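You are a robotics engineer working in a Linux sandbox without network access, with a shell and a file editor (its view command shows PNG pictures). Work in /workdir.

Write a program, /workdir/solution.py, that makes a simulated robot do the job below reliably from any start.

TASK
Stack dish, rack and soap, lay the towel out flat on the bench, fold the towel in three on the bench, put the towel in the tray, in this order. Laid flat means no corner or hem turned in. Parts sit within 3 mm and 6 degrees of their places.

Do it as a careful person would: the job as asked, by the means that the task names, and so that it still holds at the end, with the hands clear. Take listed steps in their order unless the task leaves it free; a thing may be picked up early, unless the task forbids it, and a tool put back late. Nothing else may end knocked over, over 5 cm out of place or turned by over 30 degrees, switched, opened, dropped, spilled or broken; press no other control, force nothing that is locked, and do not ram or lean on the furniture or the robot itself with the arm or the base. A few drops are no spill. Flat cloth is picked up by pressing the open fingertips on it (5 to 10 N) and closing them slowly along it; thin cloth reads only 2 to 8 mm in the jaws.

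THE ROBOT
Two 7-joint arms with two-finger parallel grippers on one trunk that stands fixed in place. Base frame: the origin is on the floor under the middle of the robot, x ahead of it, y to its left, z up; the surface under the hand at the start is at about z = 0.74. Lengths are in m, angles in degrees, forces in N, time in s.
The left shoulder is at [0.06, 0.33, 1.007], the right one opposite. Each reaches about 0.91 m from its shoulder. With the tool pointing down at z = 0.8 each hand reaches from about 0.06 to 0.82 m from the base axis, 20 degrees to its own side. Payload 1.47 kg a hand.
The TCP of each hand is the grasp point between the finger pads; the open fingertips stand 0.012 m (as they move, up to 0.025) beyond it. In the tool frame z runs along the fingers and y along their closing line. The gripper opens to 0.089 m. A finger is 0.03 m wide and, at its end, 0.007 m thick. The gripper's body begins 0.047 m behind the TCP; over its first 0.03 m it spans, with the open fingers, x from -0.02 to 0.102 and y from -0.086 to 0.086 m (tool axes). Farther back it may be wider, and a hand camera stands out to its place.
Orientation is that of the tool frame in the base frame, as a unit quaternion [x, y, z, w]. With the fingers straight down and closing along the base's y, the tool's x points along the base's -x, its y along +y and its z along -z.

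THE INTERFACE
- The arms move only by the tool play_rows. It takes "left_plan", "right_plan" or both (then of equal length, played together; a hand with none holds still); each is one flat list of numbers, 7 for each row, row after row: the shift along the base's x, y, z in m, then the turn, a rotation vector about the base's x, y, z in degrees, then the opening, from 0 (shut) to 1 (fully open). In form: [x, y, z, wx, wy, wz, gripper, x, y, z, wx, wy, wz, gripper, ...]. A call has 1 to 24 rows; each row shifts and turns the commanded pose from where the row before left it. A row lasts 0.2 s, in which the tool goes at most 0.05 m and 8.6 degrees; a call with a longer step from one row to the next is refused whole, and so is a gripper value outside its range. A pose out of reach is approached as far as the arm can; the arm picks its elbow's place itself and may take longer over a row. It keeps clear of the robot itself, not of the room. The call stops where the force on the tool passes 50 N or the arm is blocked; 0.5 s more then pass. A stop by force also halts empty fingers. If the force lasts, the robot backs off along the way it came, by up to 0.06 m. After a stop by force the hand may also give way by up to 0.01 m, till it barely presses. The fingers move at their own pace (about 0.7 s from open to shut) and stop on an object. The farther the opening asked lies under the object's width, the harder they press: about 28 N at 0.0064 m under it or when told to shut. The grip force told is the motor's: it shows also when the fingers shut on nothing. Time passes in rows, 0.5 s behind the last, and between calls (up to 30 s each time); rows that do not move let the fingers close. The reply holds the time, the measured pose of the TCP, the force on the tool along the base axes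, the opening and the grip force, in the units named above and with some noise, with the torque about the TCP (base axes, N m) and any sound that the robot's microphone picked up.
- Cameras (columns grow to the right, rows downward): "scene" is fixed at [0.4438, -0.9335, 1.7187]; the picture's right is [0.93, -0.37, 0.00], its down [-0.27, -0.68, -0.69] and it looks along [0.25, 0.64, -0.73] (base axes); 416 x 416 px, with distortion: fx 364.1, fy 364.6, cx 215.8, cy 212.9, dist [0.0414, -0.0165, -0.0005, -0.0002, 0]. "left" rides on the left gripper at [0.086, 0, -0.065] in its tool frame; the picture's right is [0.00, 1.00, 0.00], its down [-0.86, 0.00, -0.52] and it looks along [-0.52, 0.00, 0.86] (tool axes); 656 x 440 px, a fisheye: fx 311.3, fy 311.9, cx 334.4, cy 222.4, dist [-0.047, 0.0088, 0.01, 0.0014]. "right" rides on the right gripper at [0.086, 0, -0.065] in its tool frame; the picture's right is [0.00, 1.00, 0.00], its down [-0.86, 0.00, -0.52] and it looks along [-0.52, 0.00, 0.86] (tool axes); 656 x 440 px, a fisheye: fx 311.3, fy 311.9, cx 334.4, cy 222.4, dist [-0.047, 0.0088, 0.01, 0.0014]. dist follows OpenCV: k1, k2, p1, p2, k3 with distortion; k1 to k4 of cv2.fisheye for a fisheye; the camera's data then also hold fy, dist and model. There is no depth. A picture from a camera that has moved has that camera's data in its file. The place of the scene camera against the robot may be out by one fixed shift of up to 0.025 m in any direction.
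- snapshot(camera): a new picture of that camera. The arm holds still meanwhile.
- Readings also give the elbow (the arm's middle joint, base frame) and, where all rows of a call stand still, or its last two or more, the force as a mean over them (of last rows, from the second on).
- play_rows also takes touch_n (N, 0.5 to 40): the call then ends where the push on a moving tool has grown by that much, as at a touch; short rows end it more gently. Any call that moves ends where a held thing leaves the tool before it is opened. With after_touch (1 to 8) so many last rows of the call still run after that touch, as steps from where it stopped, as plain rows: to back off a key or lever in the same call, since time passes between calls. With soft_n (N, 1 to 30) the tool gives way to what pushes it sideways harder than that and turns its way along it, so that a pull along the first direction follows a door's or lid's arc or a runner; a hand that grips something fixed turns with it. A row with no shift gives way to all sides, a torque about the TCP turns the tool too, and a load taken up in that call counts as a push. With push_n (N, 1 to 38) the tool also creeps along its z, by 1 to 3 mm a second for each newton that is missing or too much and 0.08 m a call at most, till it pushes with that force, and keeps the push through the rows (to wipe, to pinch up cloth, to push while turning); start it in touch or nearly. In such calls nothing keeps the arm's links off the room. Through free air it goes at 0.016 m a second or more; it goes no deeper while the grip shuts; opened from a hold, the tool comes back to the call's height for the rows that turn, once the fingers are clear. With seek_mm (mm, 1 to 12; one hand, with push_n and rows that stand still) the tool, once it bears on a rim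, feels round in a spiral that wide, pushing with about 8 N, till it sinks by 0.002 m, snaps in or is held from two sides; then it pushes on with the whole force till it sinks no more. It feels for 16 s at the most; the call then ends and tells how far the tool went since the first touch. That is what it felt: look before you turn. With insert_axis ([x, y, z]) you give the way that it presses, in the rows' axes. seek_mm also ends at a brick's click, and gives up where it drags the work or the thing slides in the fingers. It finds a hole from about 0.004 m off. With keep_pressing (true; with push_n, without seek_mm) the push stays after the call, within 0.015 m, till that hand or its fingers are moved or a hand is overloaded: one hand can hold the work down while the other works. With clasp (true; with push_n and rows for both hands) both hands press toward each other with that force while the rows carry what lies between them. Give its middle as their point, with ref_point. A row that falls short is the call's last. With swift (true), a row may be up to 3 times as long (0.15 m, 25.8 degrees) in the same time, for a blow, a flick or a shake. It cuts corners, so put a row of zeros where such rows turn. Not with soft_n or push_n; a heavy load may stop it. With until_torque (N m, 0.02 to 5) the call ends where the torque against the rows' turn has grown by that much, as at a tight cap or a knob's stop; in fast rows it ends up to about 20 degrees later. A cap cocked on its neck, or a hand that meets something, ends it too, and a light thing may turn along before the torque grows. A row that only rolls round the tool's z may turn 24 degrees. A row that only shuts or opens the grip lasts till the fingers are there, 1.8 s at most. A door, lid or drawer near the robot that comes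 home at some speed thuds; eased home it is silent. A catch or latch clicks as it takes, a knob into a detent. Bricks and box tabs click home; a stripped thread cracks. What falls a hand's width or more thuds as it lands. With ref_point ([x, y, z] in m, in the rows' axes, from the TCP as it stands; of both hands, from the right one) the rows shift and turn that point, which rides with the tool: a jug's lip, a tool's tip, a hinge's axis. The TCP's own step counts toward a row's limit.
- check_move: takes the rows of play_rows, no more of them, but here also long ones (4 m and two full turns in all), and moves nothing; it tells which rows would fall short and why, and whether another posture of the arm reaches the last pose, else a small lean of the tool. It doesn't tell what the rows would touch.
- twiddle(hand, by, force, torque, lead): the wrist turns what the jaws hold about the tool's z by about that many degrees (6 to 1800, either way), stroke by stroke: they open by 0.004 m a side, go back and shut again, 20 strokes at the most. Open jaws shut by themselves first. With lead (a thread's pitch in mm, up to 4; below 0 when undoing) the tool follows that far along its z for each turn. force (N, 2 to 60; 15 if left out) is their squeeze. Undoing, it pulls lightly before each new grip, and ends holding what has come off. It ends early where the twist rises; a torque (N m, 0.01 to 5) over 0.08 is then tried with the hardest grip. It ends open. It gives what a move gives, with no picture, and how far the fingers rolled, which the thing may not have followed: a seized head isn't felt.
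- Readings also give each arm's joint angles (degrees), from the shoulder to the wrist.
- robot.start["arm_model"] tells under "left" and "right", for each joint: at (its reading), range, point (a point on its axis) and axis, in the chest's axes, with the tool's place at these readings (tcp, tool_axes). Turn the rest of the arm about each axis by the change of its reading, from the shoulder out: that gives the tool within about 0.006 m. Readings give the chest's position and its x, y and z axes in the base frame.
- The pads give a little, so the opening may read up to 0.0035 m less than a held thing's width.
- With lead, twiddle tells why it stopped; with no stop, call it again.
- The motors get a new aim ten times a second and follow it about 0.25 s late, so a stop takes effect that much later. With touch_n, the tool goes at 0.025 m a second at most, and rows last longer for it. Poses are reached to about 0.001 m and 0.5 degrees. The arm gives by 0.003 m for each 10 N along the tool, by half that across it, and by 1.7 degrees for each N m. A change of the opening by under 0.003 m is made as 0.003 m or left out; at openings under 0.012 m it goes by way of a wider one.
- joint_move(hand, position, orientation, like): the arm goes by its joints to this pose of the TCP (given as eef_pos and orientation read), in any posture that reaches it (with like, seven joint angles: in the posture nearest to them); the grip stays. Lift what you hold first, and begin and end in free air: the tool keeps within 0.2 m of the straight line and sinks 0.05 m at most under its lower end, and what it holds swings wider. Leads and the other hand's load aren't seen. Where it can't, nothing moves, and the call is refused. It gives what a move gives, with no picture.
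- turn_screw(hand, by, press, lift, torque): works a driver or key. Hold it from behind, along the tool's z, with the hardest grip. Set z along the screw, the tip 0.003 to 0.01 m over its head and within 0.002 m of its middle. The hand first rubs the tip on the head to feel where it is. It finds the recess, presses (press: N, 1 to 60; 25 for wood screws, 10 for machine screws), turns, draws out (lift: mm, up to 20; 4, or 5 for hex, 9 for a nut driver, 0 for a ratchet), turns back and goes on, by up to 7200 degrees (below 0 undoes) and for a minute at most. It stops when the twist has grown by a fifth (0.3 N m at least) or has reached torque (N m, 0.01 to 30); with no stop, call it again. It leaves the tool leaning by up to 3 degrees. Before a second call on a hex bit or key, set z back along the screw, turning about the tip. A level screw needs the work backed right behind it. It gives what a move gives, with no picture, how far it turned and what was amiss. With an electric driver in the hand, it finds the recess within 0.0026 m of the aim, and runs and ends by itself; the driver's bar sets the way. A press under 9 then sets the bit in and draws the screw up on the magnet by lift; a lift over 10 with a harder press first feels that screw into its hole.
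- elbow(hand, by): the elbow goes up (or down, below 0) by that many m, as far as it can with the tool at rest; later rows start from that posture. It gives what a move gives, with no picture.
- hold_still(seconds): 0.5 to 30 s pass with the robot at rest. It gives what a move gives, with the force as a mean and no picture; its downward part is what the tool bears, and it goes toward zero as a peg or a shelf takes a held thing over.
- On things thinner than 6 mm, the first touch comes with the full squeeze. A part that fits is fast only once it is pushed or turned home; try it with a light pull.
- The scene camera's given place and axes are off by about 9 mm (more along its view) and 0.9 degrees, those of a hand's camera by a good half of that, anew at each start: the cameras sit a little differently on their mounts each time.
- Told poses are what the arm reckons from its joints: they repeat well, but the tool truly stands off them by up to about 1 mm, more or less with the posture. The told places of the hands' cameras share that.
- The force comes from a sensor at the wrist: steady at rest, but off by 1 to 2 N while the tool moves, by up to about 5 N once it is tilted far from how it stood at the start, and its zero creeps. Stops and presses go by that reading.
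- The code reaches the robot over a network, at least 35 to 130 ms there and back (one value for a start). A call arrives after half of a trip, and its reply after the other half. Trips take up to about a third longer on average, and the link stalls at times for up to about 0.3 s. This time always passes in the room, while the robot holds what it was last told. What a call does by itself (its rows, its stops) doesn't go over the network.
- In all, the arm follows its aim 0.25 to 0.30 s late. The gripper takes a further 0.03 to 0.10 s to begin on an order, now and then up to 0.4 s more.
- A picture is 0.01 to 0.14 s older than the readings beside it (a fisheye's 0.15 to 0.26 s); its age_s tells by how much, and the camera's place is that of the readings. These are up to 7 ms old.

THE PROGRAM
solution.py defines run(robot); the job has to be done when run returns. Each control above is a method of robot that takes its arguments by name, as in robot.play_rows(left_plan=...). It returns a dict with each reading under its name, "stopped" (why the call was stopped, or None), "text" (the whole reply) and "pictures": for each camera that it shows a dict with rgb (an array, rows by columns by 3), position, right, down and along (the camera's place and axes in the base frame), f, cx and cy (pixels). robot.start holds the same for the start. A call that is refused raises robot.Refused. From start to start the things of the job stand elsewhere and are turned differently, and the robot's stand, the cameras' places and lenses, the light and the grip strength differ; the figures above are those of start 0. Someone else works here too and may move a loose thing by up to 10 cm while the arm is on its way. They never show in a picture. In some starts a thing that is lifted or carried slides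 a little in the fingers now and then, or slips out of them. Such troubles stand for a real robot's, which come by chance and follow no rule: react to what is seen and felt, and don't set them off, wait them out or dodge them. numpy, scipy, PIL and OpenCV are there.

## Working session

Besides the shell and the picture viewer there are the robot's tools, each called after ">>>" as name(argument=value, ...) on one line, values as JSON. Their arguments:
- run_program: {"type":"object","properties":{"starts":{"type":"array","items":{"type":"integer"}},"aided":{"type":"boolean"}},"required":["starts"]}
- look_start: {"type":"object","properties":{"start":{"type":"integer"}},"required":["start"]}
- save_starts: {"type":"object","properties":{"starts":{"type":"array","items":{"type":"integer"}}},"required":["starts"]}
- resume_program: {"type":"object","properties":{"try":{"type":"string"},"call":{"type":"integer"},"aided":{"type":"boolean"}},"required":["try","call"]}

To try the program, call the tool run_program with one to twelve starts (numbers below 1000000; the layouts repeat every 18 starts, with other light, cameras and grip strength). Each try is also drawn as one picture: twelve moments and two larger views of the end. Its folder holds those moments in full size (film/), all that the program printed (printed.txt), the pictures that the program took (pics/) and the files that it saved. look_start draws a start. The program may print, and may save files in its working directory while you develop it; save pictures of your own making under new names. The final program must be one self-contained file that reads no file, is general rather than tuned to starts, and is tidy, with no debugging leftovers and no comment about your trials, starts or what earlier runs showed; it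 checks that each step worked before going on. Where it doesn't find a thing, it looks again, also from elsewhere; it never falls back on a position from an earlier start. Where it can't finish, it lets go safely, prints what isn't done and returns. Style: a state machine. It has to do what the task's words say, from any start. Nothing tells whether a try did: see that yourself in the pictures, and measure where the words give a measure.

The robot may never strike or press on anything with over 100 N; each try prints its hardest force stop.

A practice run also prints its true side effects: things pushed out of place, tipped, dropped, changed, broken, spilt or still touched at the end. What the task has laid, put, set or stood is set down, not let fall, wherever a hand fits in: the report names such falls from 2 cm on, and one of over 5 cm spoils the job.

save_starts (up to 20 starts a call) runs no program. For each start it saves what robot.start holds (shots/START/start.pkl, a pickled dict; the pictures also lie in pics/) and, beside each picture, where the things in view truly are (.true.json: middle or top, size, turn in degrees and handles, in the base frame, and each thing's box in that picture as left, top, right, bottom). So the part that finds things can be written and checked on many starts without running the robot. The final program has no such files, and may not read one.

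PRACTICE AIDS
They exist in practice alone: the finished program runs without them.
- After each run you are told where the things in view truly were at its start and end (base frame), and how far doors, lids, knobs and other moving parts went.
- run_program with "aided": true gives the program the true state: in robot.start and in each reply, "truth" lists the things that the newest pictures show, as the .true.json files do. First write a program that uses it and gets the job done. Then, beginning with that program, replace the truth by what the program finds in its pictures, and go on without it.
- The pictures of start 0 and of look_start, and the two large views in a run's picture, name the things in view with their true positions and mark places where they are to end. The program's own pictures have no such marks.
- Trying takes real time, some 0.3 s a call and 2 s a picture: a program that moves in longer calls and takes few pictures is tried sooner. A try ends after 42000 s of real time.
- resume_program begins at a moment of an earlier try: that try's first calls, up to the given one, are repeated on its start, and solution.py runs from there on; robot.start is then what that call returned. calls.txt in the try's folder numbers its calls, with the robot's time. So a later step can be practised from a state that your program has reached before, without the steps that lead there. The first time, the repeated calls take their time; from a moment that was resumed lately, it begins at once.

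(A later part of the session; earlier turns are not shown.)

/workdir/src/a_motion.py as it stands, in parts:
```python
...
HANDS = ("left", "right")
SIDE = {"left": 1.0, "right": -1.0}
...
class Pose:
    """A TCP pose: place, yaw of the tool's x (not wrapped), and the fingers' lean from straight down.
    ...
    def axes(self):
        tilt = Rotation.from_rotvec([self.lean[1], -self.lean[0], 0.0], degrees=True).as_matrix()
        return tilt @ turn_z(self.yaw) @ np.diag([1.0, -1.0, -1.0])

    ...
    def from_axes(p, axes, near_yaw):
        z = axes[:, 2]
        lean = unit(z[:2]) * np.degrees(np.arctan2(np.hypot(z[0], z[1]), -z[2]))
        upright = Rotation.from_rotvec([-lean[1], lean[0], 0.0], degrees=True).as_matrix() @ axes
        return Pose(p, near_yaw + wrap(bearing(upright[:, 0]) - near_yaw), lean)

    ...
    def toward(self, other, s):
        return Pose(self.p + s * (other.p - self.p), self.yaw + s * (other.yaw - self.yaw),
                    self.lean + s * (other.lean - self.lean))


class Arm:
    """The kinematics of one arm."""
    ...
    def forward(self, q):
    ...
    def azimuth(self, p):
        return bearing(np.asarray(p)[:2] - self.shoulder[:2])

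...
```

```bash
cd /workdir; cat > dev/k3.py <<'EOF'
exec(open('/workdir/src/a_motion.py').read())
import pickle,sys
np.set_printoptions(precision=1,suppress=True,linewidth=190)
def load(s):
    log,st=pickle.load(open(f'/workdir/runs/013_start{s}/log.pkl','rb'))
    A=Arm(st['arm_model']['right'],np.array(st['chest position']),st['chest axes'])
    out=[]
    for tag,h,r in log:
        q=np.array(r['right_joint angles']); p,R,_,_=A.forward(q)
        out.append((tag,q,Pose.from_axes(p,R,A.azimuth(p)-q[6]),r))
    return A,out,st
def jacob(A,q):
    tcp,tool,points,spins=A.forward(q)
    return tcp,tool,np.vstack([np.cross(spins,tcp-points).T,spins.T]),points
def sim(A,q,a,b,W=np.ones(7),n=20):
    q=q.copy()
    for k in range(n):
        P=a.toward(b,(k+1)/n)
        for it in range(2):
            tcp,tool,J,_=jacob(A,q)
            e=np.r_[P.p-tcp,Rotation.from_matrix(P.axes@tool.T).as_rotvec()]
            Jw=J*W
            q+=np.degrees(W*(Jw.T@np.linalg.solve(Jw@Jw.T+1e-6*np.eye(6),e)))
    return q
if __name__=='__main__':
  for s in (0,10):
    A,L,st=load(s); print(st['right_joint angles'])
    for (t0,q0,P0,r0),(t1,q1,P1,r1) in list(zip(L,L[1:]))[:(34 if s==0 else 12)]:
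        if t1=='jm': print('jm',q1); continue
        qs=sim(A,q0,P0,P1)
        print(t1,q1,'res',q1-qs,'dt %.1f'%(r1['clock']-r0['clock']),'elb',np.array(r1['right_elbow'])*100)
EOF
python3 dev/k3.py
```

```text
[53.6, -19.4, -15.8, 118.8, -5.3, 80.0, -140.4]
still [  2.4 -17.1   1.7 120.7   0.6  76.4   3.6] res [ 0.1  0.  -0.   0.  -0.  -0.   0. ] dt 2.2 elb [  2.4 -33.  130.2]
still [  2.4 -17.1   1.7 120.7   0.6  76.4   3.6] res [-0. -0.  0.  0. -0. -0.  0.] dt 2.3 elb [  2.4 -33.  130.2]
still [  2.4 -17.1   1.7 120.7   0.6  76.4   3.6] res [-0. -0.  0.  0. -0. -0.  0.] dt 2.2 elb [  2.4 -33.  130.2]
move [ 19.9  10.5  19.2 109.4 -11.7  56.4  -7.3] res [-0.1  0.   0.1 -0.  -0.   0.   0. ] dt 3.0 elb [ 15.  -27.9 128.6]
move [ 17.5   3.7  13.3 112.3 -10.6  53.1  30. ] res [ 0. -0. -0.  0.  0. -0. -0.] dt 2.7 elb [ 12.3 -29.8 129.6]
move [ 13.7   0.2   8.6 111.8  -9.4  50.5  67.3] res [-0.  0.  0. -0. -0.  0.  0.] dt 2.1 elb [ 11. -31. 130.]
move [  9.4  -1.2   4.7 109.1  -6.6  47.7 103.4] res [-0. -0.  0.  0.  0. -0. -0.] dt 2.0 elb [ 10.5 -31.8 130.1]
move [ 21.4  -5.1  14.  117.5  -0.9  68.5  57.5] res [-0.4 -0.   0.4  0.   0.  -0.  -0. ] dt 3.0 elb [  7.8 -30.9 130.3]
move [ 18.4 -20.6   9.2 126.    3.4  68.7  56.6] res [-0.2 -0.   0.2 -0.   0.1  0.  -0.1] dt 1.0 elb [  0.6 -33.9 130. ]
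move [ 15.1 -32.9   3.5 129.6   5.7  71.7  56.1] res [-0.3 -0.   0.2 -0.   0.1  0.  -0.1] dt 1.1 elb [ -5.2 -35.7 128.2]
move [ 11.1 -41.7  -3.4 128.9   7.2  76.8  55.9] res [-0.3  0.   0.2 -0.   0.2  0.  -0.2] dt 1.0 elb [ -9.2 -36.3 126.1]
move [ 29.5 -26.3 -25.3 124.9  -3.6  58.8 -20.8] res [ 0.2 -0.  -0.1 -0.  -0.1  0.   0.1] dt 3.0 elb [ -0.5 -39.2 129.1]
move [ 21.1 -36.4 -10.7 137.1  -1.7  57.4  21. ] res [ 0.6 -0.1 -0.5 -0.  -0.4  0.   0.3] dt 1.6 elb [ -6.  -38.7 127.4]
move [ 13.2 -47.2   4.5 146.7   6.6  58.3  59.7] res [-0.4 -0.   0.3 -0.   0.4  0.  -0.3] dt 1.6 elb [-11.5 -36.7 124.5]
move [  9.1 -58.5  18.9 152.5  18.3  62.3  97.6] res [ 0.5  0.1 -0.3  0.  -0.4 -0.1  0.4] dt 1.6 elb [-16.4 -34.8 120.2]
move [ 13.7 -12.3  -5.8 101.7   2.4  74.7  20.9] res [-0.9  0.   0.8 -0.   0.2  0.  -0.2] dt 2.7 elb [  5.  -33.8 130.4]
move [ 18.1 -17.8  -0.9 108.2   2.5  77.   16.5] res [-0.3  0.   0.2 -0.   0.1  0.  -0.1] dt 1.9 elb [  2.3 -34.3 130.2]
move [ 23.2 -20.6   4.  112.4   4.2  79.   12.5] res [-0.2 -0.   0.2 -0.   0.1  0.  -0.1] dt 1.3 elb [  0.9 -34.8 130. ]
move [ 28.8 -20.8   8.5 114.4   7.7  79.5   7.8] res [-0.2 -0.   0.2 -0.   0.1  0.  -0.1] dt 1.2 elb [  0.7 -35.  129.9]
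move [ 22.6 -54.3  -9.5 134.3 -16.6  71.  -22.7] res [ 0.8 -0.1 -0.4 -0.  -0.5  0.2  0.5] dt 2.8 elb [-12.8 -41.8 122. ]
move [ 19.8 -53.4  -9.7 137.6 -16.8  67.3 -17.4] res [-0.1  0.   0.   0.   0.  -0.  -0. ] dt 1.0 elb [-12.9 -40.7 122.3]
move [ 16.7 -51.8  -9.  140.8 -17.7  63.1 -11.7] res [-0.1  0.   0.1  0.   0.1 -0.  -0.1] dt 1.2 elb [-12.7 -39.5 122.9]
move [ 15.1 -50.3 -10.4 143.5 -18.1  59.2  -5.8] res [ 0.9 -0.1 -0.6 -0.  -0.7  0.2  0.6] dt 1.0 elb [-12.3 -38.9 123.4]
jm [  9.6  -3.3   6.6 115.1   0.4  68.2  16.2]
move [ 19.9 -17.3  10.3 103.1   2.2  92.9 -24.6] res [-0.2 -0.   0.1 -0.   0.   0.  -0. ] dt 2.8 elb [  2.1 -33.4 130.2]
move [ 11.5 -12.5  10.5 104.7   2.4  79.   13.8] res [-0.1 -0.   0.1 -0.   0.   0.  -0. ] dt 2.8 elb [  4.5 -32.3 130.4]
move [  5.5  -5.3  10.2 104.    3.5  65.2  54.4] res [-0.1 -0.   0.1 -0.   0.   0.  -0. ] dt 2.2 elb [  8.3 -31.8 130.4]
move [ 2.9  4.7  8.1 99.7  6.3 52.5 94.6] res [-0.  0.  0.  0. -0. -0.  0.] dt 2.0 elb [ 13.5 -31.9 129.5]
move [ 20.8  15.8  16.5  81.6 -27.2  67.8  96.1] res [ 0.2 -0.  -0.2  0.   0.1 -0.  -0. ] dt 2.8 elb [ 17.4 -27.1 127.5]
move [ 12.5   8.9  13.3  85.9 -17.3  69.8  86.1] res [ 0.2 -0.  -0.3  0.   0.  -0.  -0. ] dt 1.2 elb [ 15.1 -29.7 128.9]
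move [  5.6   7.1   8.7  83.4 -10.   76.   76.5] res [ 0.2 -0.  -0.2  0.   0.  -0.  -0. ] dt 1.2 elb [ 14.7 -31.4 129.1]
move [-1.  10.3  3.8 74.6 -5.4 85.2 67.9] res [ 0.2 -0.  -0.2  0.   0.  -0.  -0. ] dt 1.3 elb [ 16.4 -32.8 128.6]
move [  1.7   0.7   4.5 107.5  -3.1  66.6  96.5] res [ 0.3 -0.  -0.3  0.   0.  -0.  -0. ] dt 1.4 elb [ 11.6 -32.4 129.9]
move [  6.9 -15.5   6.9 126.1  -2.9  59.2  68.1] res [-0.2 -0.   0.2  0.   0.1 -0.  -0.1] dt 1.8 elb [  3.2 -32.7 130.3]
[56.9, -21.7, -18.9, 118.7, -6.8, 81.9, -139.9]
still [  4.7 -17.2  -0.3 120.8   0.   76.3   4.2] res [ 0.1 -0.  -0.   0.  -0.  -0.   0. ] dt 2.3 elb [  2.4 -33.3 130.2]
still [  4.7 -17.2  -0.3 120.8   0.   76.3   4.2] res [ 0. -0. -0.  0.  0. -0. -0.] dt 2.3 elb [  2.4 -33.3 130.2]
still [  4.7 -17.2  -0.3 120.8   0.   76.3   4.2] res [ 0. -0. -0.  0.  0. -0. -0.] dt 2.2 elb [  2.4 -33.3 130.2]
move [ 21.9  10.4  17.1 109.4 -11.2  56.7  -7.4] res [-0.3  0.   0.3 -0.  -0.1  0.   0. ] dt 3.1 elb [ 14.9 -27.8 128.6]
move [ 19.6   4.   11.3 112.  -10.9  53.6  30.5] res [-0.1  0.   0.1 -0.  -0.   0.   0. ] dt 2.8 elb [ 12.4 -29.6 129.6]
move [ 15.6  -0.1   6.7 112.2  -9.1  50.4  66.8] res [-0.2 -0.   0.2  0.   0.  -0.  -0. ] dt 2.1 elb [ 10.8 -31.  130. ]
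move [ 11.2  -1.    3.1 109.   -7.3  47.8 103.8] res [-0.2 -0.   0.2  0.   0.  -0.  -0. ] dt 2.0 elb [ 10.6 -31.8 130.1]
move [ 23.1  -4.9  12.5 117.1  -1.   68.8  57.7] res [-0.4 -0.   0.4  0.   0.  -0.  -0. ] dt 3.9 elb [  7.9 -30.9 130.3]
move [ 19.9 -20.3   7.9 125.7   2.9  68.8  57.2] res [-0.3 -0.   0.2 -0.   0.1  0.  -0.1] dt 1.2 elb [  0.8 -34.1 130. ]
move [ 16.5 -32.7   2.5 129.3   4.9  72.   56.8] res [-0.3 -0.   0.2 -0.   0.2  0.  -0.1] dt 1.2 elb [ -5.  -36.  128.2]
move [ 12.5 -41.9  -4.2 129.3   6.6  76.3  56.4] res [-0.4  0.   0.2 -0.   0.2  0.  -0.2] dt 1.0 elb [ -9.2 -36.8 126. ]
move [ 29.5 -26.4 -25.4 124.8  -3.5  58.9 -21. ] res [-1.5  0.3  1.1  0.   0.8 -0.  -0.7] dt 2.8 elb [ -0.5 -39.3 129.1]
```

```bash
cd /workdir; cat > dev/k4.py <<'EOF'
exec(open('/workdir/dev/k3.py').read().split("if __name__")[0])
d=pickle.load(open(f'/workdir/shots/0/start.pkl','rb'))
AA={h:Arm(d['arm_model'][h],np.array(d['chest position']),d['chest axes']) for h in HANDS}
def P(h,q):
    p,R,_,_=AA[h].forward(q); return Pose.from_axes(p,R,AA[h].azimuth(p)+SIDE[h]*q[6])
for h,a,b in (('left',[-7.5,50.7,47.5,94.8,-44.1,54.6,98.9],[-76.9,10.9,100.0,107.6,-28.7,48.8,35.2]),
 ('left',[-13.4,-34.0,22.5,138.1,11.7,54.3,2.8],[-7.3,51.0,47.6,94.2,-44.0,55.5,98.8]),
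 ('left',[8.1,-13.5,9.2,117.2,2.0,76.1,16.4],[6.1,-5.0,30.3,134.8,-33.8,28.7,64.0]),
 ('left',[6.1,-5.0,30.3,134.8,-33.8,28.7,64.0],[1.4,34.4,22.9,101.4,-17.5,47.3,74.3]),
 ('left',[-76.9,10.9,100.0,107.6,-28.7,48.8,35.2],[-82.3,14.7,104.6,109.1,-32.5,49.2,35.2]),
 ('left',[-91,-20,128,138,31,32,9],[-101,-26,125,115,27,51,6]),
 ('left',[-118,-46,150,84,25,55,24],[-92,18,146,93,-9,102,98]),
 ('left',[-97.0,21.6,149.7,91.9,-11.2,106.7,96.4],[-99.8,29.1,150.3,96.4,-14.7,109.1,94.0]),
 ('right',[-19,38,40,112,-20,35,31],[-6,26,39,94,-18,65,39]),
 ('right',[-10,31,35,113,-27,43,133],[-45,-6,47,124,5,59,0])):
    a=np.array(a,float);b=np.array(b,float)
    print(h,b,'res',b-sim(AA[h],a,P(h,a),P(h,b)))
mx=0
for s in (0,1,10):
    A,L,st=load(s)
    for (t0,q0,P0,r0),(t1,q1,P1,r1) in zip(L,L[1:]):
        if t1=='move':
            e=q1-sim(A,q0,P0,P1)
            if np.abs(e).max()>2: print(s,q0,q1,e,np.array(r1['right_eef_pos'])*100,[x for x in r1['text'].split('\n') if 'reach' in x])
EOF
python3 dev/k4.py
```

```text
left [-76.9  10.9 100.  107.6 -28.7  48.8  35.2] res [-2.9 -3.3  1.1  0.4  4.5 -1.6 -2.8]
left [ -7.3  51.   47.6  94.2 -44.   55.5  98.8] res [ -9.9   6.6  14.   -1.3 -13.7   5.7   7.3]
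left [  6.1  -5.   30.3 134.8 -33.8  28.7  64. ] res [-0.4 -0.   0.4  0.   0.1 -0.  -0. ]
left [  1.4  34.4  22.9 101.4 -17.5  47.3  74.3] res [-0.8  0.2  0.9 -0.  -0.7  0.1  0.5]
left [-82.3  14.7 104.6 109.1 -32.5  49.2  35.2] res [ 0.1  0.1 -0.1 -0.  -0.1  0.   0.1]
left [-101.  -26.  125.  115.   27.   51.    6.] res [ 0.5 -0.3 -0.6 -0.   0.5  0.2 -0.3]
left [-92.  18. 146.  93.  -9. 102.  98.] res [ 0.4  0.1 -0.3 -0.  -0.1  0.   0.1]
left [-99.8  29.1 150.3  96.4 -14.7 109.1  94. ] res [-0.6 -0.2  0.3  0.   0.2 -0.1 -0.2]
right [ -6.  26.  39.  94. -18.  65.  39.] res [ 2.5 -1.  -3.3  0.1  1.9 -0.5 -1.2]
right [-45.  -6.  47. 124.   5.  59.   0.] res [ 7.1  1.  -6.7  0.  -1.4 -0.1  1.1]
0 [  6.9 -15.5   6.9 126.1  -2.9  59.2  68.1] [ 14.2 -29.5  11.3 139.   -3.5  56.5  43.9] [-2.6 -0.2  2.2  0.   1.5 -0.1 -1.2] [ 41.4 -18.1 102.3] []
0 [ -3.9   5.8  15.  108.1   6.1  61.6 -28.4] [ -5.5 -16.1  17.1 133.3  15.2  54.1 -33.4] [-2.6 -0.2  2.4 -0.   0.9  0.2 -0.7] [ 46.9 -21.1  98. ] []
0 [ -0.1 -40.1  14.5 152.8  22.3  55.  -35.2] [-17.4  -2.6  39.2 107.1   8.6  61.1  62.6] [ 2.2  0.1 -2.1  0.  -0.2 -0.   0.1] [ 53.8 -10.8 106.7] []
0 [-17.4  -2.6  39.2 107.1   8.6  61.1  62.6] [-17.8 -13.6  44.4 111.3   9.9  62.9  64.9] [-3.3 -0.7  2.7 -0.   1.2  0.2 -0.9] [ 48.4  -7.4 109.2] []
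0 [ 10.2  -4.7  25.  134.2  -6.1  42.8  62.7] [ 12.2 -60.4   1.  151.9  -2.6  61.8  45.1] [ 3.   0.1 -1.9 -0.  -2.7  0.1  2.4] [ 34.9 -27.3 107.9] []
0 [-15.5   8.1  37.9 117.5   3.2  45.3  66.9] [-12.7  16.   36.4 103.9   2.   61.1 107.5] [-2.5  0.5  2.9  0.  -1.1 -0.   0.7] [ 55.5 -10.8  95.3] []
0 [  3.9  34.4  47.3  71.1 -28.1  92.6  25.3] [-15.5  11.5  54.3  97.  -14.8  77.8  31.1] [-2.4  0.6  2.9 -0.  -0.9  0.2  0.6] [ 49.9  -6.5 103.4] []
1 [  6.3 -15.2   7.6 125.9  -2.8  59.4  68. ] [ 13.9 -29.8  11.3 139.3  -3.3  56.1  43.2] [-2.3 -0.2  1.9  0.   1.3 -0.1 -1.1] [ 41.4 -18.3 102.4] []
1 [ -4.3   5.9  15.6 108.    5.4  61.6 -28. ] [ -6.2 -16.   17.4 133.   16.   54.6 -34. ] [-2.7 -0.2  2.5 -0.   0.9  0.2 -0.7] [ 46.9 -21.2  98.1] []
1 [-18.7  -2.6  40.8 107.    8.4  61.1  62.8] [-19.1 -13.3  46.  110.5   9.1  63.5  65.5] [-3.2 -0.7  2.7 -0.   1.2  0.1 -0.9] [ 48.4  -7.2 109.2] []
1 [  4.   26.3  23.2  91.9 -29.3  58.1 111.8] [-18.2  -0.2  40.2 139.3  -2.7  12.7  -6.7] [ 3.7  0.  -3.7 -0.  -0.1  0.   0. ] [ 54.  -13.5  91. ] []
1 [-16.7   2.8  39.  128.8   3.   29.8  28. ] [-18.7   8.9  41.5 117.    1.6  45.9  68.2] [-4.9  0.6  5.1  0.  -1.4 -0.   1. ] [ 54.9 -11.7  93.8] []
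1 [-14.5  11.   52.8  97.2 -14.1  77.3  30.7] [-22.2 -16.   47.6 114.6   7.9  70.6  24.7] [-2.3 -0.7  1.9 -0.   0.9  0.1 -0.7] [ 45.2 -11.  105.6] []
10 [ 22.5 -20.4   4.6 111.9   4.6  79.5  12.1] [ 30.3 -20.7   7.4 114.4   7.   79.5   8.7] [ 2.2  0.1 -1.7  0.  -0.7 -0.1  0.6] [ 35.6  -6.3 111.8] []
10 [  6.6 -15.4   7.2 126.   -3.   59.3  68.3] [ 13.9 -29.5  11.5 138.9  -3.5  56.6  43.5] [-2.6 -0.2  2.2  0.   1.5 -0.1 -1.2] [ 41.4 -18.2 102.4] []
10 [ -4.2   5.9  15.5 108.    5.6  61.6 -28.2] [ -6.5 -16.2  17.7 133.3  16.3  54.1 -34.2] [-3.1 -0.2  2.9 -0.1  1.1  0.2 -0.8] [ 46.9 -21.2  98. ] []
10 [ -1.  -40.   15.4 152.9  22.9  55.1 -35.5] [-18.9  -2.9  40.6 107.2   9.   61.2  62. ] [ 2.   0.1 -2.   0.  -0.2 -0.   0.1] [ 53.7 -10.8 106.7] []
10 [-18.9  -2.9  40.6 107.2   9.   61.2  62. ] [-19.1 -13.5  45.7 110.5   9.6  63.7  65.1] [-3.  -0.7  2.5 -0.   1.1  0.1 -0.8] [ 48.4  -7.4 109.3] []
10 [ 11.1  -4.6  23.9 134.2  -5.9  42.7  62.3] [ 12.1 -60.6   1.1 152.1  -2.5  61.8  45.3] [ 2.5  0.1 -1.5 -0.  -2.2  0.1  2. ] [ 34.8 -27.2 107.9] []
10 [ 12.9  -3.    3.5 114.9   0.1  68.2  16.4] [  5.3 -38.6   4.  128.8 -11.5  72.6   2.8] [-4.8 -0.2  3.1  0.1  2.6 -0.6 -2.4] [ 40.8 -31.6 113.8] []
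10 [-16.    8.4  38.3 117.    3.4  45.6  66.8] [-12.8  16.   36.5 104.    2.   60.9 107.6] [-2.3  0.4  2.7  0.  -1.  -0.   0.7] [ 55.4 -10.7  95.2] []
10 [  3.9  34.2  47.5  71.6 -28.4  91.9  25.3] [-16.   11.4  54.5  97.2 -14.7  77.4  31. ] [-2.5  0.7  3.  -0.  -0.9  0.2  0.6] [ 49.9  -6.5 103.4] []
```

```bash
cd /workdir && ls -la . src dev runs shots && cat src/a_motion.py
```

```text
.:
total 44
drwxr-xr-x  8 agent agent  4096 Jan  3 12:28 .
drwxr-xr-x 22 root  root   4096 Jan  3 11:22 ..
drwxr-xr-x  2 agent agent  4096 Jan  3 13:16 dev
drwxr-xr-x  2 agent agent  4096 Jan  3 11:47 pics
drwxr-xr-x 16 agent agent  4096 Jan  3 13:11 runs
drwxr-xr-x 20 agent agent  4096 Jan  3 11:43 shots
-rw-r--r--  1 agent agent 11754 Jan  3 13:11 solution.py
drwxr-xr-x  2 agent agent  4096 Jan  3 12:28 src
drwxr-xr-x  3 agent agent  4096 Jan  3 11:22 start0

dev:
total 76
drwxr-xr-x 2 agent agent 4096 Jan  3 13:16 .
drwxr-xr-x 8 agent agent 4096 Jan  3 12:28 ..
-rw-r--r-- 1 agent agent 6387 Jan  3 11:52 base.py
-rw-r--r-- 1 agent agent 1418 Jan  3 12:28 e1.py
-rw-r--r-- 1 agent agent 1439 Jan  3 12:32 e2.py
-rw-r--r-- 1 agent agent 1152 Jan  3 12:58 e3.py
-rw-r--r-- 1 agent agent 2567 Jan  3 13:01 e4.py
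-rw-r--r-- 1 agent agent 1527 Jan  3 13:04 e5.py
-rw-r--r-- 1 agent agent  326 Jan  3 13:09 e6.py
-rw-r--r-- 1 agent agent  903 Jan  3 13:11 e7.py
-rw-r--r-- 1 agent agent  905 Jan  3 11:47 k1.py
-rw-r--r-- 1 agent agent  325 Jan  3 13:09 k2.py
-rw-r--r-- 1 agent agent 1329 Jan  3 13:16 k3.py
-rw-r--r-- 1 agent agent 1495 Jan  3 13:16 k4.py
-rwxr-xr-x 1 agent agent  185 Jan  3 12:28 mk.sh
-rw-r--r-- 1 agent agent  785 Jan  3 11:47 mont.py
-rw-r--r-- 1 agent agent 1721 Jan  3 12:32 x_common.py

runs:
total 64
drwxr-xr-x 16 agent agent 4096 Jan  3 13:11 .
drwxr-xr-x  8 agent agent 4096 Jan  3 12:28 ..
drwxr-xr-x  4 agent agent 4096 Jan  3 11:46 002_start0
drwxr-xr-x  4 agent agent 4096 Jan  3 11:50 003_start0
drwxr-xr-x  4 agent agent 4096 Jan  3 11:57 004_start0
drwxr-xr-x  4 agent agent 4096 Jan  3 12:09 005_start0
drwxr-xr-x  4 agent agent 4096 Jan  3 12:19 006_start0
drwxr-xr-x  4 agent agent 4096 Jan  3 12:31 007_start0
drwxr-xr-x  4 agent agent 4096 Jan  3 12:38 008_start0
drwxr-xr-x  4 agent agent 4096 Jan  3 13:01 009_start0
drwxr-xr-x  4 agent agent 4096 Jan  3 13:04 010_start0
drwxr-xr-x  4 agent agent 4096 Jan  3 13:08 011_start0
drwxr-xr-x  3 agent agent 4096 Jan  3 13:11 012_start0
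drwxr-xr-x  4 agent agent 4096 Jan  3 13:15 013_start0
drwxr-xr-x  4 agent agent 4096 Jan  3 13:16 013_start1
drwxr-xr-x  4 agent agent 4096 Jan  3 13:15 013_start10

shots:
total 80
drwxr-xr-x 20 agent agent 4096 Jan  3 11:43 .
drwxr-xr-x  8 agent agent 4096 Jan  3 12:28 ..
drwxr-xr-x  3 agent agent 4096 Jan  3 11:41 0
drwxr-xr-x  3 agent agent 4096 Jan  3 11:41 1
drwxr-xr-x  3 agent agent 4096 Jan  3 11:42 10
drwxr-xr-x  3 agent agent 4096 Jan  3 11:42 11
drwxr-xr-x  3 agent agent 4096 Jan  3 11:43 12
drwxr-xr-x  3 agent agent 4096 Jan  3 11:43 13
drwxr-xr-x  3 agent agent 4096 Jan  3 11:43 14
drwxr-xr-x  3 agent agent 4096 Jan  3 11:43 15
drwxr-xr-x  3 agent agent 4096 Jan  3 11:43 16
drwxr-xr-x  3 agent agent 4096 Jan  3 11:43 17
drwxr-xr-x  3 agent agent 4096 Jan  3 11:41 2
drwxr-xr-x  3 agent agent 4096 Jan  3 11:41 3
drwxr-xr-x  3 agent agent 4096 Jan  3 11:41 4
drwxr-xr-x  3 agent agent 4096 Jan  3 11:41 5
drwxr-xr-x  3 agent agent 4096 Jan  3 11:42 6
drwxr-xr-x  3 agent agent 4096 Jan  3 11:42 7
drwxr-xr-x  3 agent agent 4096 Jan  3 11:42 8
drwxr-xr-x  3 agent agent 4096 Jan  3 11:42 9

src:
total 20
drwxr-xr-x 2 agent agent 4096 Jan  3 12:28 .
drwxr-xr-x 8 agent agent 4096 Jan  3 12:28 ..
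-rw-r--r-- 1 agent agent 9130 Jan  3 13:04 a_motion.py
import itertools

import cv2
import numpy as np
from scipy import ndimage, optimize
from scipy.spatial.transform import Rotation

HANDS = ("left", "right")
SIDE = {"left": 1.0, "right": -1.0}
FULL_OPENING = 0.0888
CAMERA_IN_TOOL = np.array([0.086, 0.0, -0.065])


class Trouble(Exception):
    """A step did not work out."""


def unit(v):
    v = np.asarray(v, float)
    return v / max(np.linalg.norm(v), 1e-12)


def heading(deg):
    return np.array([np.cos(np.radians(deg)), np.sin(np.radians(deg))])


def bearing(v):
    return float(np.degrees(np.arctan2(v[1], v[0])))


def wrap(deg, period=360.0):
    return (deg + period / 2) % period - period / 2


def across(v):
    return np.array([-v[1], v[0]])


def at(xy, z):
    return np.array([xy[0], xy[1], z], float)


def turn_z(deg):
    return Rotation.from_euler("z", deg, degrees=True).as_matrix()


class Pose:
    """A TCP pose: place, yaw of the tool's x (not wrapped), and the fingers' lean from straight down.

    The lean is a level vector that points where the fingers do and is as long as the angle in degrees.
    """

    def __init__(self, p, yaw=0.0, lean=(0.0, 0.0)):
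        self.p = np.array(p, float)
        self.yaw = float(yaw)
        self.lean = np.array(lean, float)

    @property
    def axes(self):
        tilt = Rotation.from_rotvec([self.lean[1], -self.lean[0], 0.0], degrees=True).as_matrix()
        return tilt @ turn_z(self.yaw) @ np.diag([1.0, -1.0, -1.0])

    @staticmethod
    def from_axes(p, axes, near_yaw):
        z = axes[:, 2]
        lean = unit(z[:2]) * np.degrees(np.arctan2(np.hypot(z[0], z[1]), -z[2]))
        upright = Rotation.from_rotvec([-lean[1], lean[0], 0.0], degrees=True).as_matrix() @ axes
        return Pose(p, near_yaw + wrap(bearing(upright[:, 0]) - near_yaw), lean)

    def shifted(self, dx=0.0, dy=0.0, dz=0.0):
        return Pose(self.p + [dx, dy, dz], self.yaw, self.lean)

    def moved_to(self, p):
        return Pose(p, self.yaw, self.lean)

    def toward(self, other, s):
        return Pose(self.p + s * (other.p - self.p), self.yaw + s * (other.yaw - self.yaw),
                    self.lean + s * (other.lean - self.lean))


class Arm:
    """The kinematics of one arm."""

    EASY = np.array([0.0, 0.0, 0.0, 90.0, 0.0, 90.0, 0.0])
    SPAN = 0.632

    def __init__(self, model, chest, chest_axes):
        axes = np.array(chest_axes, float).T
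        self.zero = np.array(model["at"], float)
        self.limits = np.array(model["range"], float)
        self.points = np.array(model["point"]) @ axes.T + chest
        self.spins = np.array([unit(a) for a in np.array(model["axis"]) @ axes.T])
        self.tcp = axes @ np.array(model["tcp"]) + chest
        self.tool = axes @ np.array(model["tool_axes"]).T
        self.shoulder = self.points[0]

    def forward(self, q):
        turns = Rotation.from_rotvec(self.spins * np.radians(q - self.zero)[:, None]).as_matrix()
        rot, shift, points, spins = np.eye(3), np.zeros(3), [], []
        for point, spin, turn in zip(self.points, self.spins, turns):
            points.append(rot @ point + shift)
            spins.append(rot @ spin)
            shift = shift + rot @ (point - turn @ point)
            rot = rot @ turn
        return rot @ self.tcp + shift, rot @ self.tool, np.array(points), np.array(spins)

    def easy_posture(self, pose):
        """Joint angles that reach the pose with the elbow up."""
        q = np.array([20.0, 10.0, 10.0, 110.0, 0.0, 60.0, 20.0])
        for step in range(50):
            tcp, tool, points, spins = self.forward(q)
            error = np.r_[pose.p - tcp, 0.3 * Rotation.from_matrix(pose.axes @ tool.T).as_rotvec()]
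            jac = np.vstack([np.cross(spins, tcp - points).T, 0.3 * spins.T])
            inverse = jac.T @ np.linalg.inv(jac @ jac.T + 1e-4 * np.eye(6))
            dq = inverse @ error
            if step < 40:
                pull = np.radians(self.EASY - q) * [1, 0, 1, 0, 1, 0, 0]
                dq += 0.5 * (np.eye(7) - inverse @ jac) @ pull
            q += np.degrees(dq * min(1.0, 0.3 / max(np.abs(dq).max(), 1e-9)))
        q[6] = wrap(q[6])
        return q

    def azimuth(self, p):
        return bearing(np.asarray(p)[:2] - self.shoulder[:2])

    def slack(self, pose):
        """How much farther the arm could stretch at this pose."""
        z = pose.axes[:, 2]
        to_flange = pose.p - 0.247 * z - self.shoulder
        along = to_flange @ z
        return self.SPAN - np.hypot(along, np.linalg.norm(to_flange - along * z) - 0.076)

    def reaching(self, p, yaw, way=None, most=50.0):
        """The pose at p that leans no more than the reach asks; outward, or in the plane of `way`."""
        out = heading(self.azimuth(p))
        if way is not None:
            out = np.asarray(way) * np.sign(np.dot(way, out))
        for angle in np.arange(0.0, most + 0.1, 2.5):
            pose = Pose(p, yaw, out * angle)
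            if self.slack(pose) >= 0:
                break
        return pose


class Rig:
    """Moves the two arms along poses and keeps the newest readings."""

    def __init__(self, robot):
        self.robot = robot
        self.now = start = robot.start
        self.arm = {h: Arm(start["arm_model"][h], np.array(start["chest position"]), start["chest axes"])
                    for h in HANDS}
        self.grip = {h: 0.0 if start[h + "_finger_force"] > 5 else min(1.0, self.opening(h) / FULL_OPENING)
                     for h in HANDS}

    def opening(self, hand):
        return self.now[hand + "_opening"]

    def force(self, hand):
        return np.array(self.now.get(hand + "_mean force") or self.now[hand + "_contact_force"], float)

    def joints(self, hand):
        return np.array(self.now[hand + "_joint angles"], float)

    def pose(self, hand):
        p = np.array(self.now[hand + "_eef_pos"], float)
        axes = Rotation.from_quat(self.now[hand + "_orientation"]).as_matrix()
        return Pose.from_axes(p, axes, self.arm[hand].azimuth(p) + SIDE[hand] * self.joints(hand)[6])

    def easy_yaw(self, hand, p, yaw, period=180.0, bias=0.0):
        """Of the yaws that do the same job, the one that turns the wrist least."""
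        rest = self.arm[hand].azimuth(p) + bias
        return rest + wrap(yaw - rest, period)

    def play(self, rows, **options):
        """Plays rows given per hand, in as many calls as they need; tells why they were stopped."""
        count = len(next(iter(rows.values())))
        calls = -(-count // 24)
        for part in np.array_split(np.arange(count), calls):
            plans = {h + "_plan": [float(v) for v in np.asarray(r)[part].ravel()] for h, r in rows.items()}
            self.now = self.robot.play_rows(**plans, **options)
            for hand, r in rows.items():
                self.grip[hand] = float(r[part[-1]][6])
            if self.now["stopped"]:
                return self.now["stopped"]
        return None

    def follow(self, paths, step=0.04, turn=8.0, grips=None, gentle=False, **options):
        """Moves the hands in step through their lists of poses; `gentle` starts and ends slowly."""
        paths = {h: [self.pose(h)] + (list(p) if isinstance(p, list) else [p]) for h, p in paths.items()}
        longest = max(len(path) for path in paths.values())
        paths = {h: path + path[-1:] * (longest - len(path)) for h, path in paths.items()}
        legs = np.max([[max(np.linalg.norm(b.p - a.p) / step,
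                            (abs(b.yaw - a.yaw) + np.linalg.norm(b.lean - a.lean)) / turn, 1e-6)
                        for a, b in zip(path, path[1:])] for path in paths.values()], axis=0)
        marks = np.r_[0.0, np.cumsum(legs)]
        pace = np.ones(int(np.ceil(marks[-1])))
        if gentle:
            pace = np.r_[0.25, 0.5, 0.75, pace[3:], 0.75, 0.5, 0.25]
        times = np.r_[0.0, np.cumsum(pace)] * marks[-1] / pace.sum()
        rows = {}
        for hand, path in paths.items():
            grip = (grips or {}).get(hand, self.grip[hand])
            poses = []
            for t in times:
                leg = min(np.searchsorted(marks, t, side="right") - 1, len(legs) - 1)
                poses.append(path[leg].toward(path[leg + 1], (t - marks[leg]) / legs[leg]))
            rows[hand] = [np.r_[b.p - a.p, Rotation.from_matrix(b.axes @ a.axes.T).as_rotvec(degrees=True), grip]
                          for a, b in zip(poses, poses[1:])]
        return self.play(rows, **options)

    def set_grip(self, grips, rows=1, **options):
        return self.play({h: [np.r_[np.zeros(6), self.grip[h] + (g - self.grip[h]) * (k + 1) / rows]
                              for k in range(rows)] for h, g in grips.items()}, **options)

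    def wait(self, seconds):
        self.now = self.robot.hold_still(seconds=seconds)

    def take_posture(self, hand, pose):
        """Goes to the pose by the joints, into the elbow-up posture."""
        self.now = self.robot.joint_move(
            hand=hand, position=[float(v) for v in pose.p],
            orientation=[float(v) for v in Rotation.from_matrix(pose.axes).as_quat()],
            like=[float(v) for v in self.arm[hand].easy_posture(pose)])
```

```bash
cd /workdir && cat dev/x_common.py dev/mk.sh dev/k3.py
```

```text
import time, pickle
T0=time.time()
np.set_printoptions(precision=4,suppress=True,linewidth=170)
def tell(g,*hands,tag=''):
    l=g.now
    for h in hands:
        print(tag,l['clock'],h,l[h+'_eef_pos'],'F',l[h+'_contact_force'],'open',l[h+'_opening'],l[h+'_finger_force'],'q',[int(v) for v in l[h+'_joint angles']],[x for x in l['text'].split('\n') if 'reach' in x or 'sound' in x or 'stopped' in x and 'as was asked' not in x],int(time.time()-T0))
def tw(r,show=True):
    for t in r.get('truth',[]):
        if t['name']=='towel':
            if show: print('   towel',t['own_corners'],t['lies_open'],t['top_z'])
            return t
def above(g,h,c,height=0.4,yaw=0):
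    P=Pose([0,0,0],yaw,heading(yaw)*31)
    P.p=at(c,0.74+height)-P.axes@CAMERA_IN_TOOL
    return P
def xpinch(g,poses,op,force=7,n=3,z=0.778):
    g.follow({h:P.moved_to(at(P.p,z)) for h,P in poses.items()},grips={h:op for h in poses})
    rows={h:[np.r_[np.zeros(6),op]]*4+[np.r_[np.zeros(6),o] for o in np.linspace(op,0,n+1)[1:]] for h in poses}
    g.play(rows,push_n=force); tell(g,*poses,tag='pinch')
def ypinch(g,spec,op,force=7,n=8,z=0.766):
    """spec: hand -> (final centre xy, yaw, drift xy while closing)"""
    P={h:g.arm[h].reaching(at(np.array(c)-d,0.80),yaw,heading(yaw)) for h,(c,yaw,d) in spec.items()}
    g.follow({h:[p.shifted(dz=0.03),p.moved_to(at(p.p,z))] for h,p in P.items()},grips={h:op/FULL_OPENING for h in P})
    o=op/FULL_OPENING
    rows={h:[np.r_[np.zeros(6),o]]*3+[np.r_[spec[h][2]/n,np.zeros(4),v] for v in np.linspace(o,0,n+1)[1:]]+[np.zeros(7)] for h in P}
    g.play(rows,push_n=force); tell(g,*P,tag='pinch')
def corners(robot,cam='left'):
    return np.array(tw(robot.snapshot(camera=cam))['own_corners'])
#!/bin/bash
# usage: mk.sh experiment.py  -> solution.py
cd /workdir; cat src/[a-y]_*.py dev/x_common.py $1 > solution.py; python3 -c "import ast;ast.parse(open('solution.py').read())"
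exec(open('/workdir/src/a_motion.py').read())
import pickle,sys
np.set_printoptions(precision=1,suppress=True,linewidth=190)
def load(s):
    log,st=pickle.load(open(f'/workdir/runs/013_start{s}/log.pkl','rb'))
    A=Arm(st['arm_model']['right'],np.array(st['chest position']),st['chest axes'])
    out=[]
    for tag,h,r in log:
        q=np.array(r['right_joint angles']); p,R,_,_=A.forward(q)
        out.append((tag,q,Pose.from_axes(p,R,A.azimuth(p)-q[6]),r))
    return A,out,st
def jacob(A,q):
    tcp,tool,points,spins=A.forward(q)
    return tcp,tool,np.vstack([np.cross(spins,tcp-points).T,spins.T]),points
def sim(A,q,a,b,W=np.ones(7),n=20):
    q=q.copy()
    for k in range(n):
        P=a.toward(b,(k+1)/n)
        for it in range(2):
            tcp,tool,J,_=jacob(A,q)
            e=np.r_[P.p-tcp,Rotation.from_matrix(P.axes@tool.T).as_rotvec()]
            Jw=J*W
            q+=np.degrees(W*(Jw.T@np.linalg.solve(Jw@Jw.T+1e-6*np.eye(6),e)))
    return q
if __name__=='__main__':
  for s in (0,10):
    A,L,st=load(s); print(st['right_joint angles'])
    for (t0,q0,P0,r0),(t1,q1,P1,r1) in list(zip(L,L[1:]))[:(34 if s==0 else 12)]:
        if t1=='jm': print('jm',q1); continue
        qs=sim(A,q0,P0,P1)
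        print(t1,q1,'res',q1-qs,'dt %.1f'%(r1['clock']-r0['clock']),'elb',np.array(r1['right_elbow'])*100)
```

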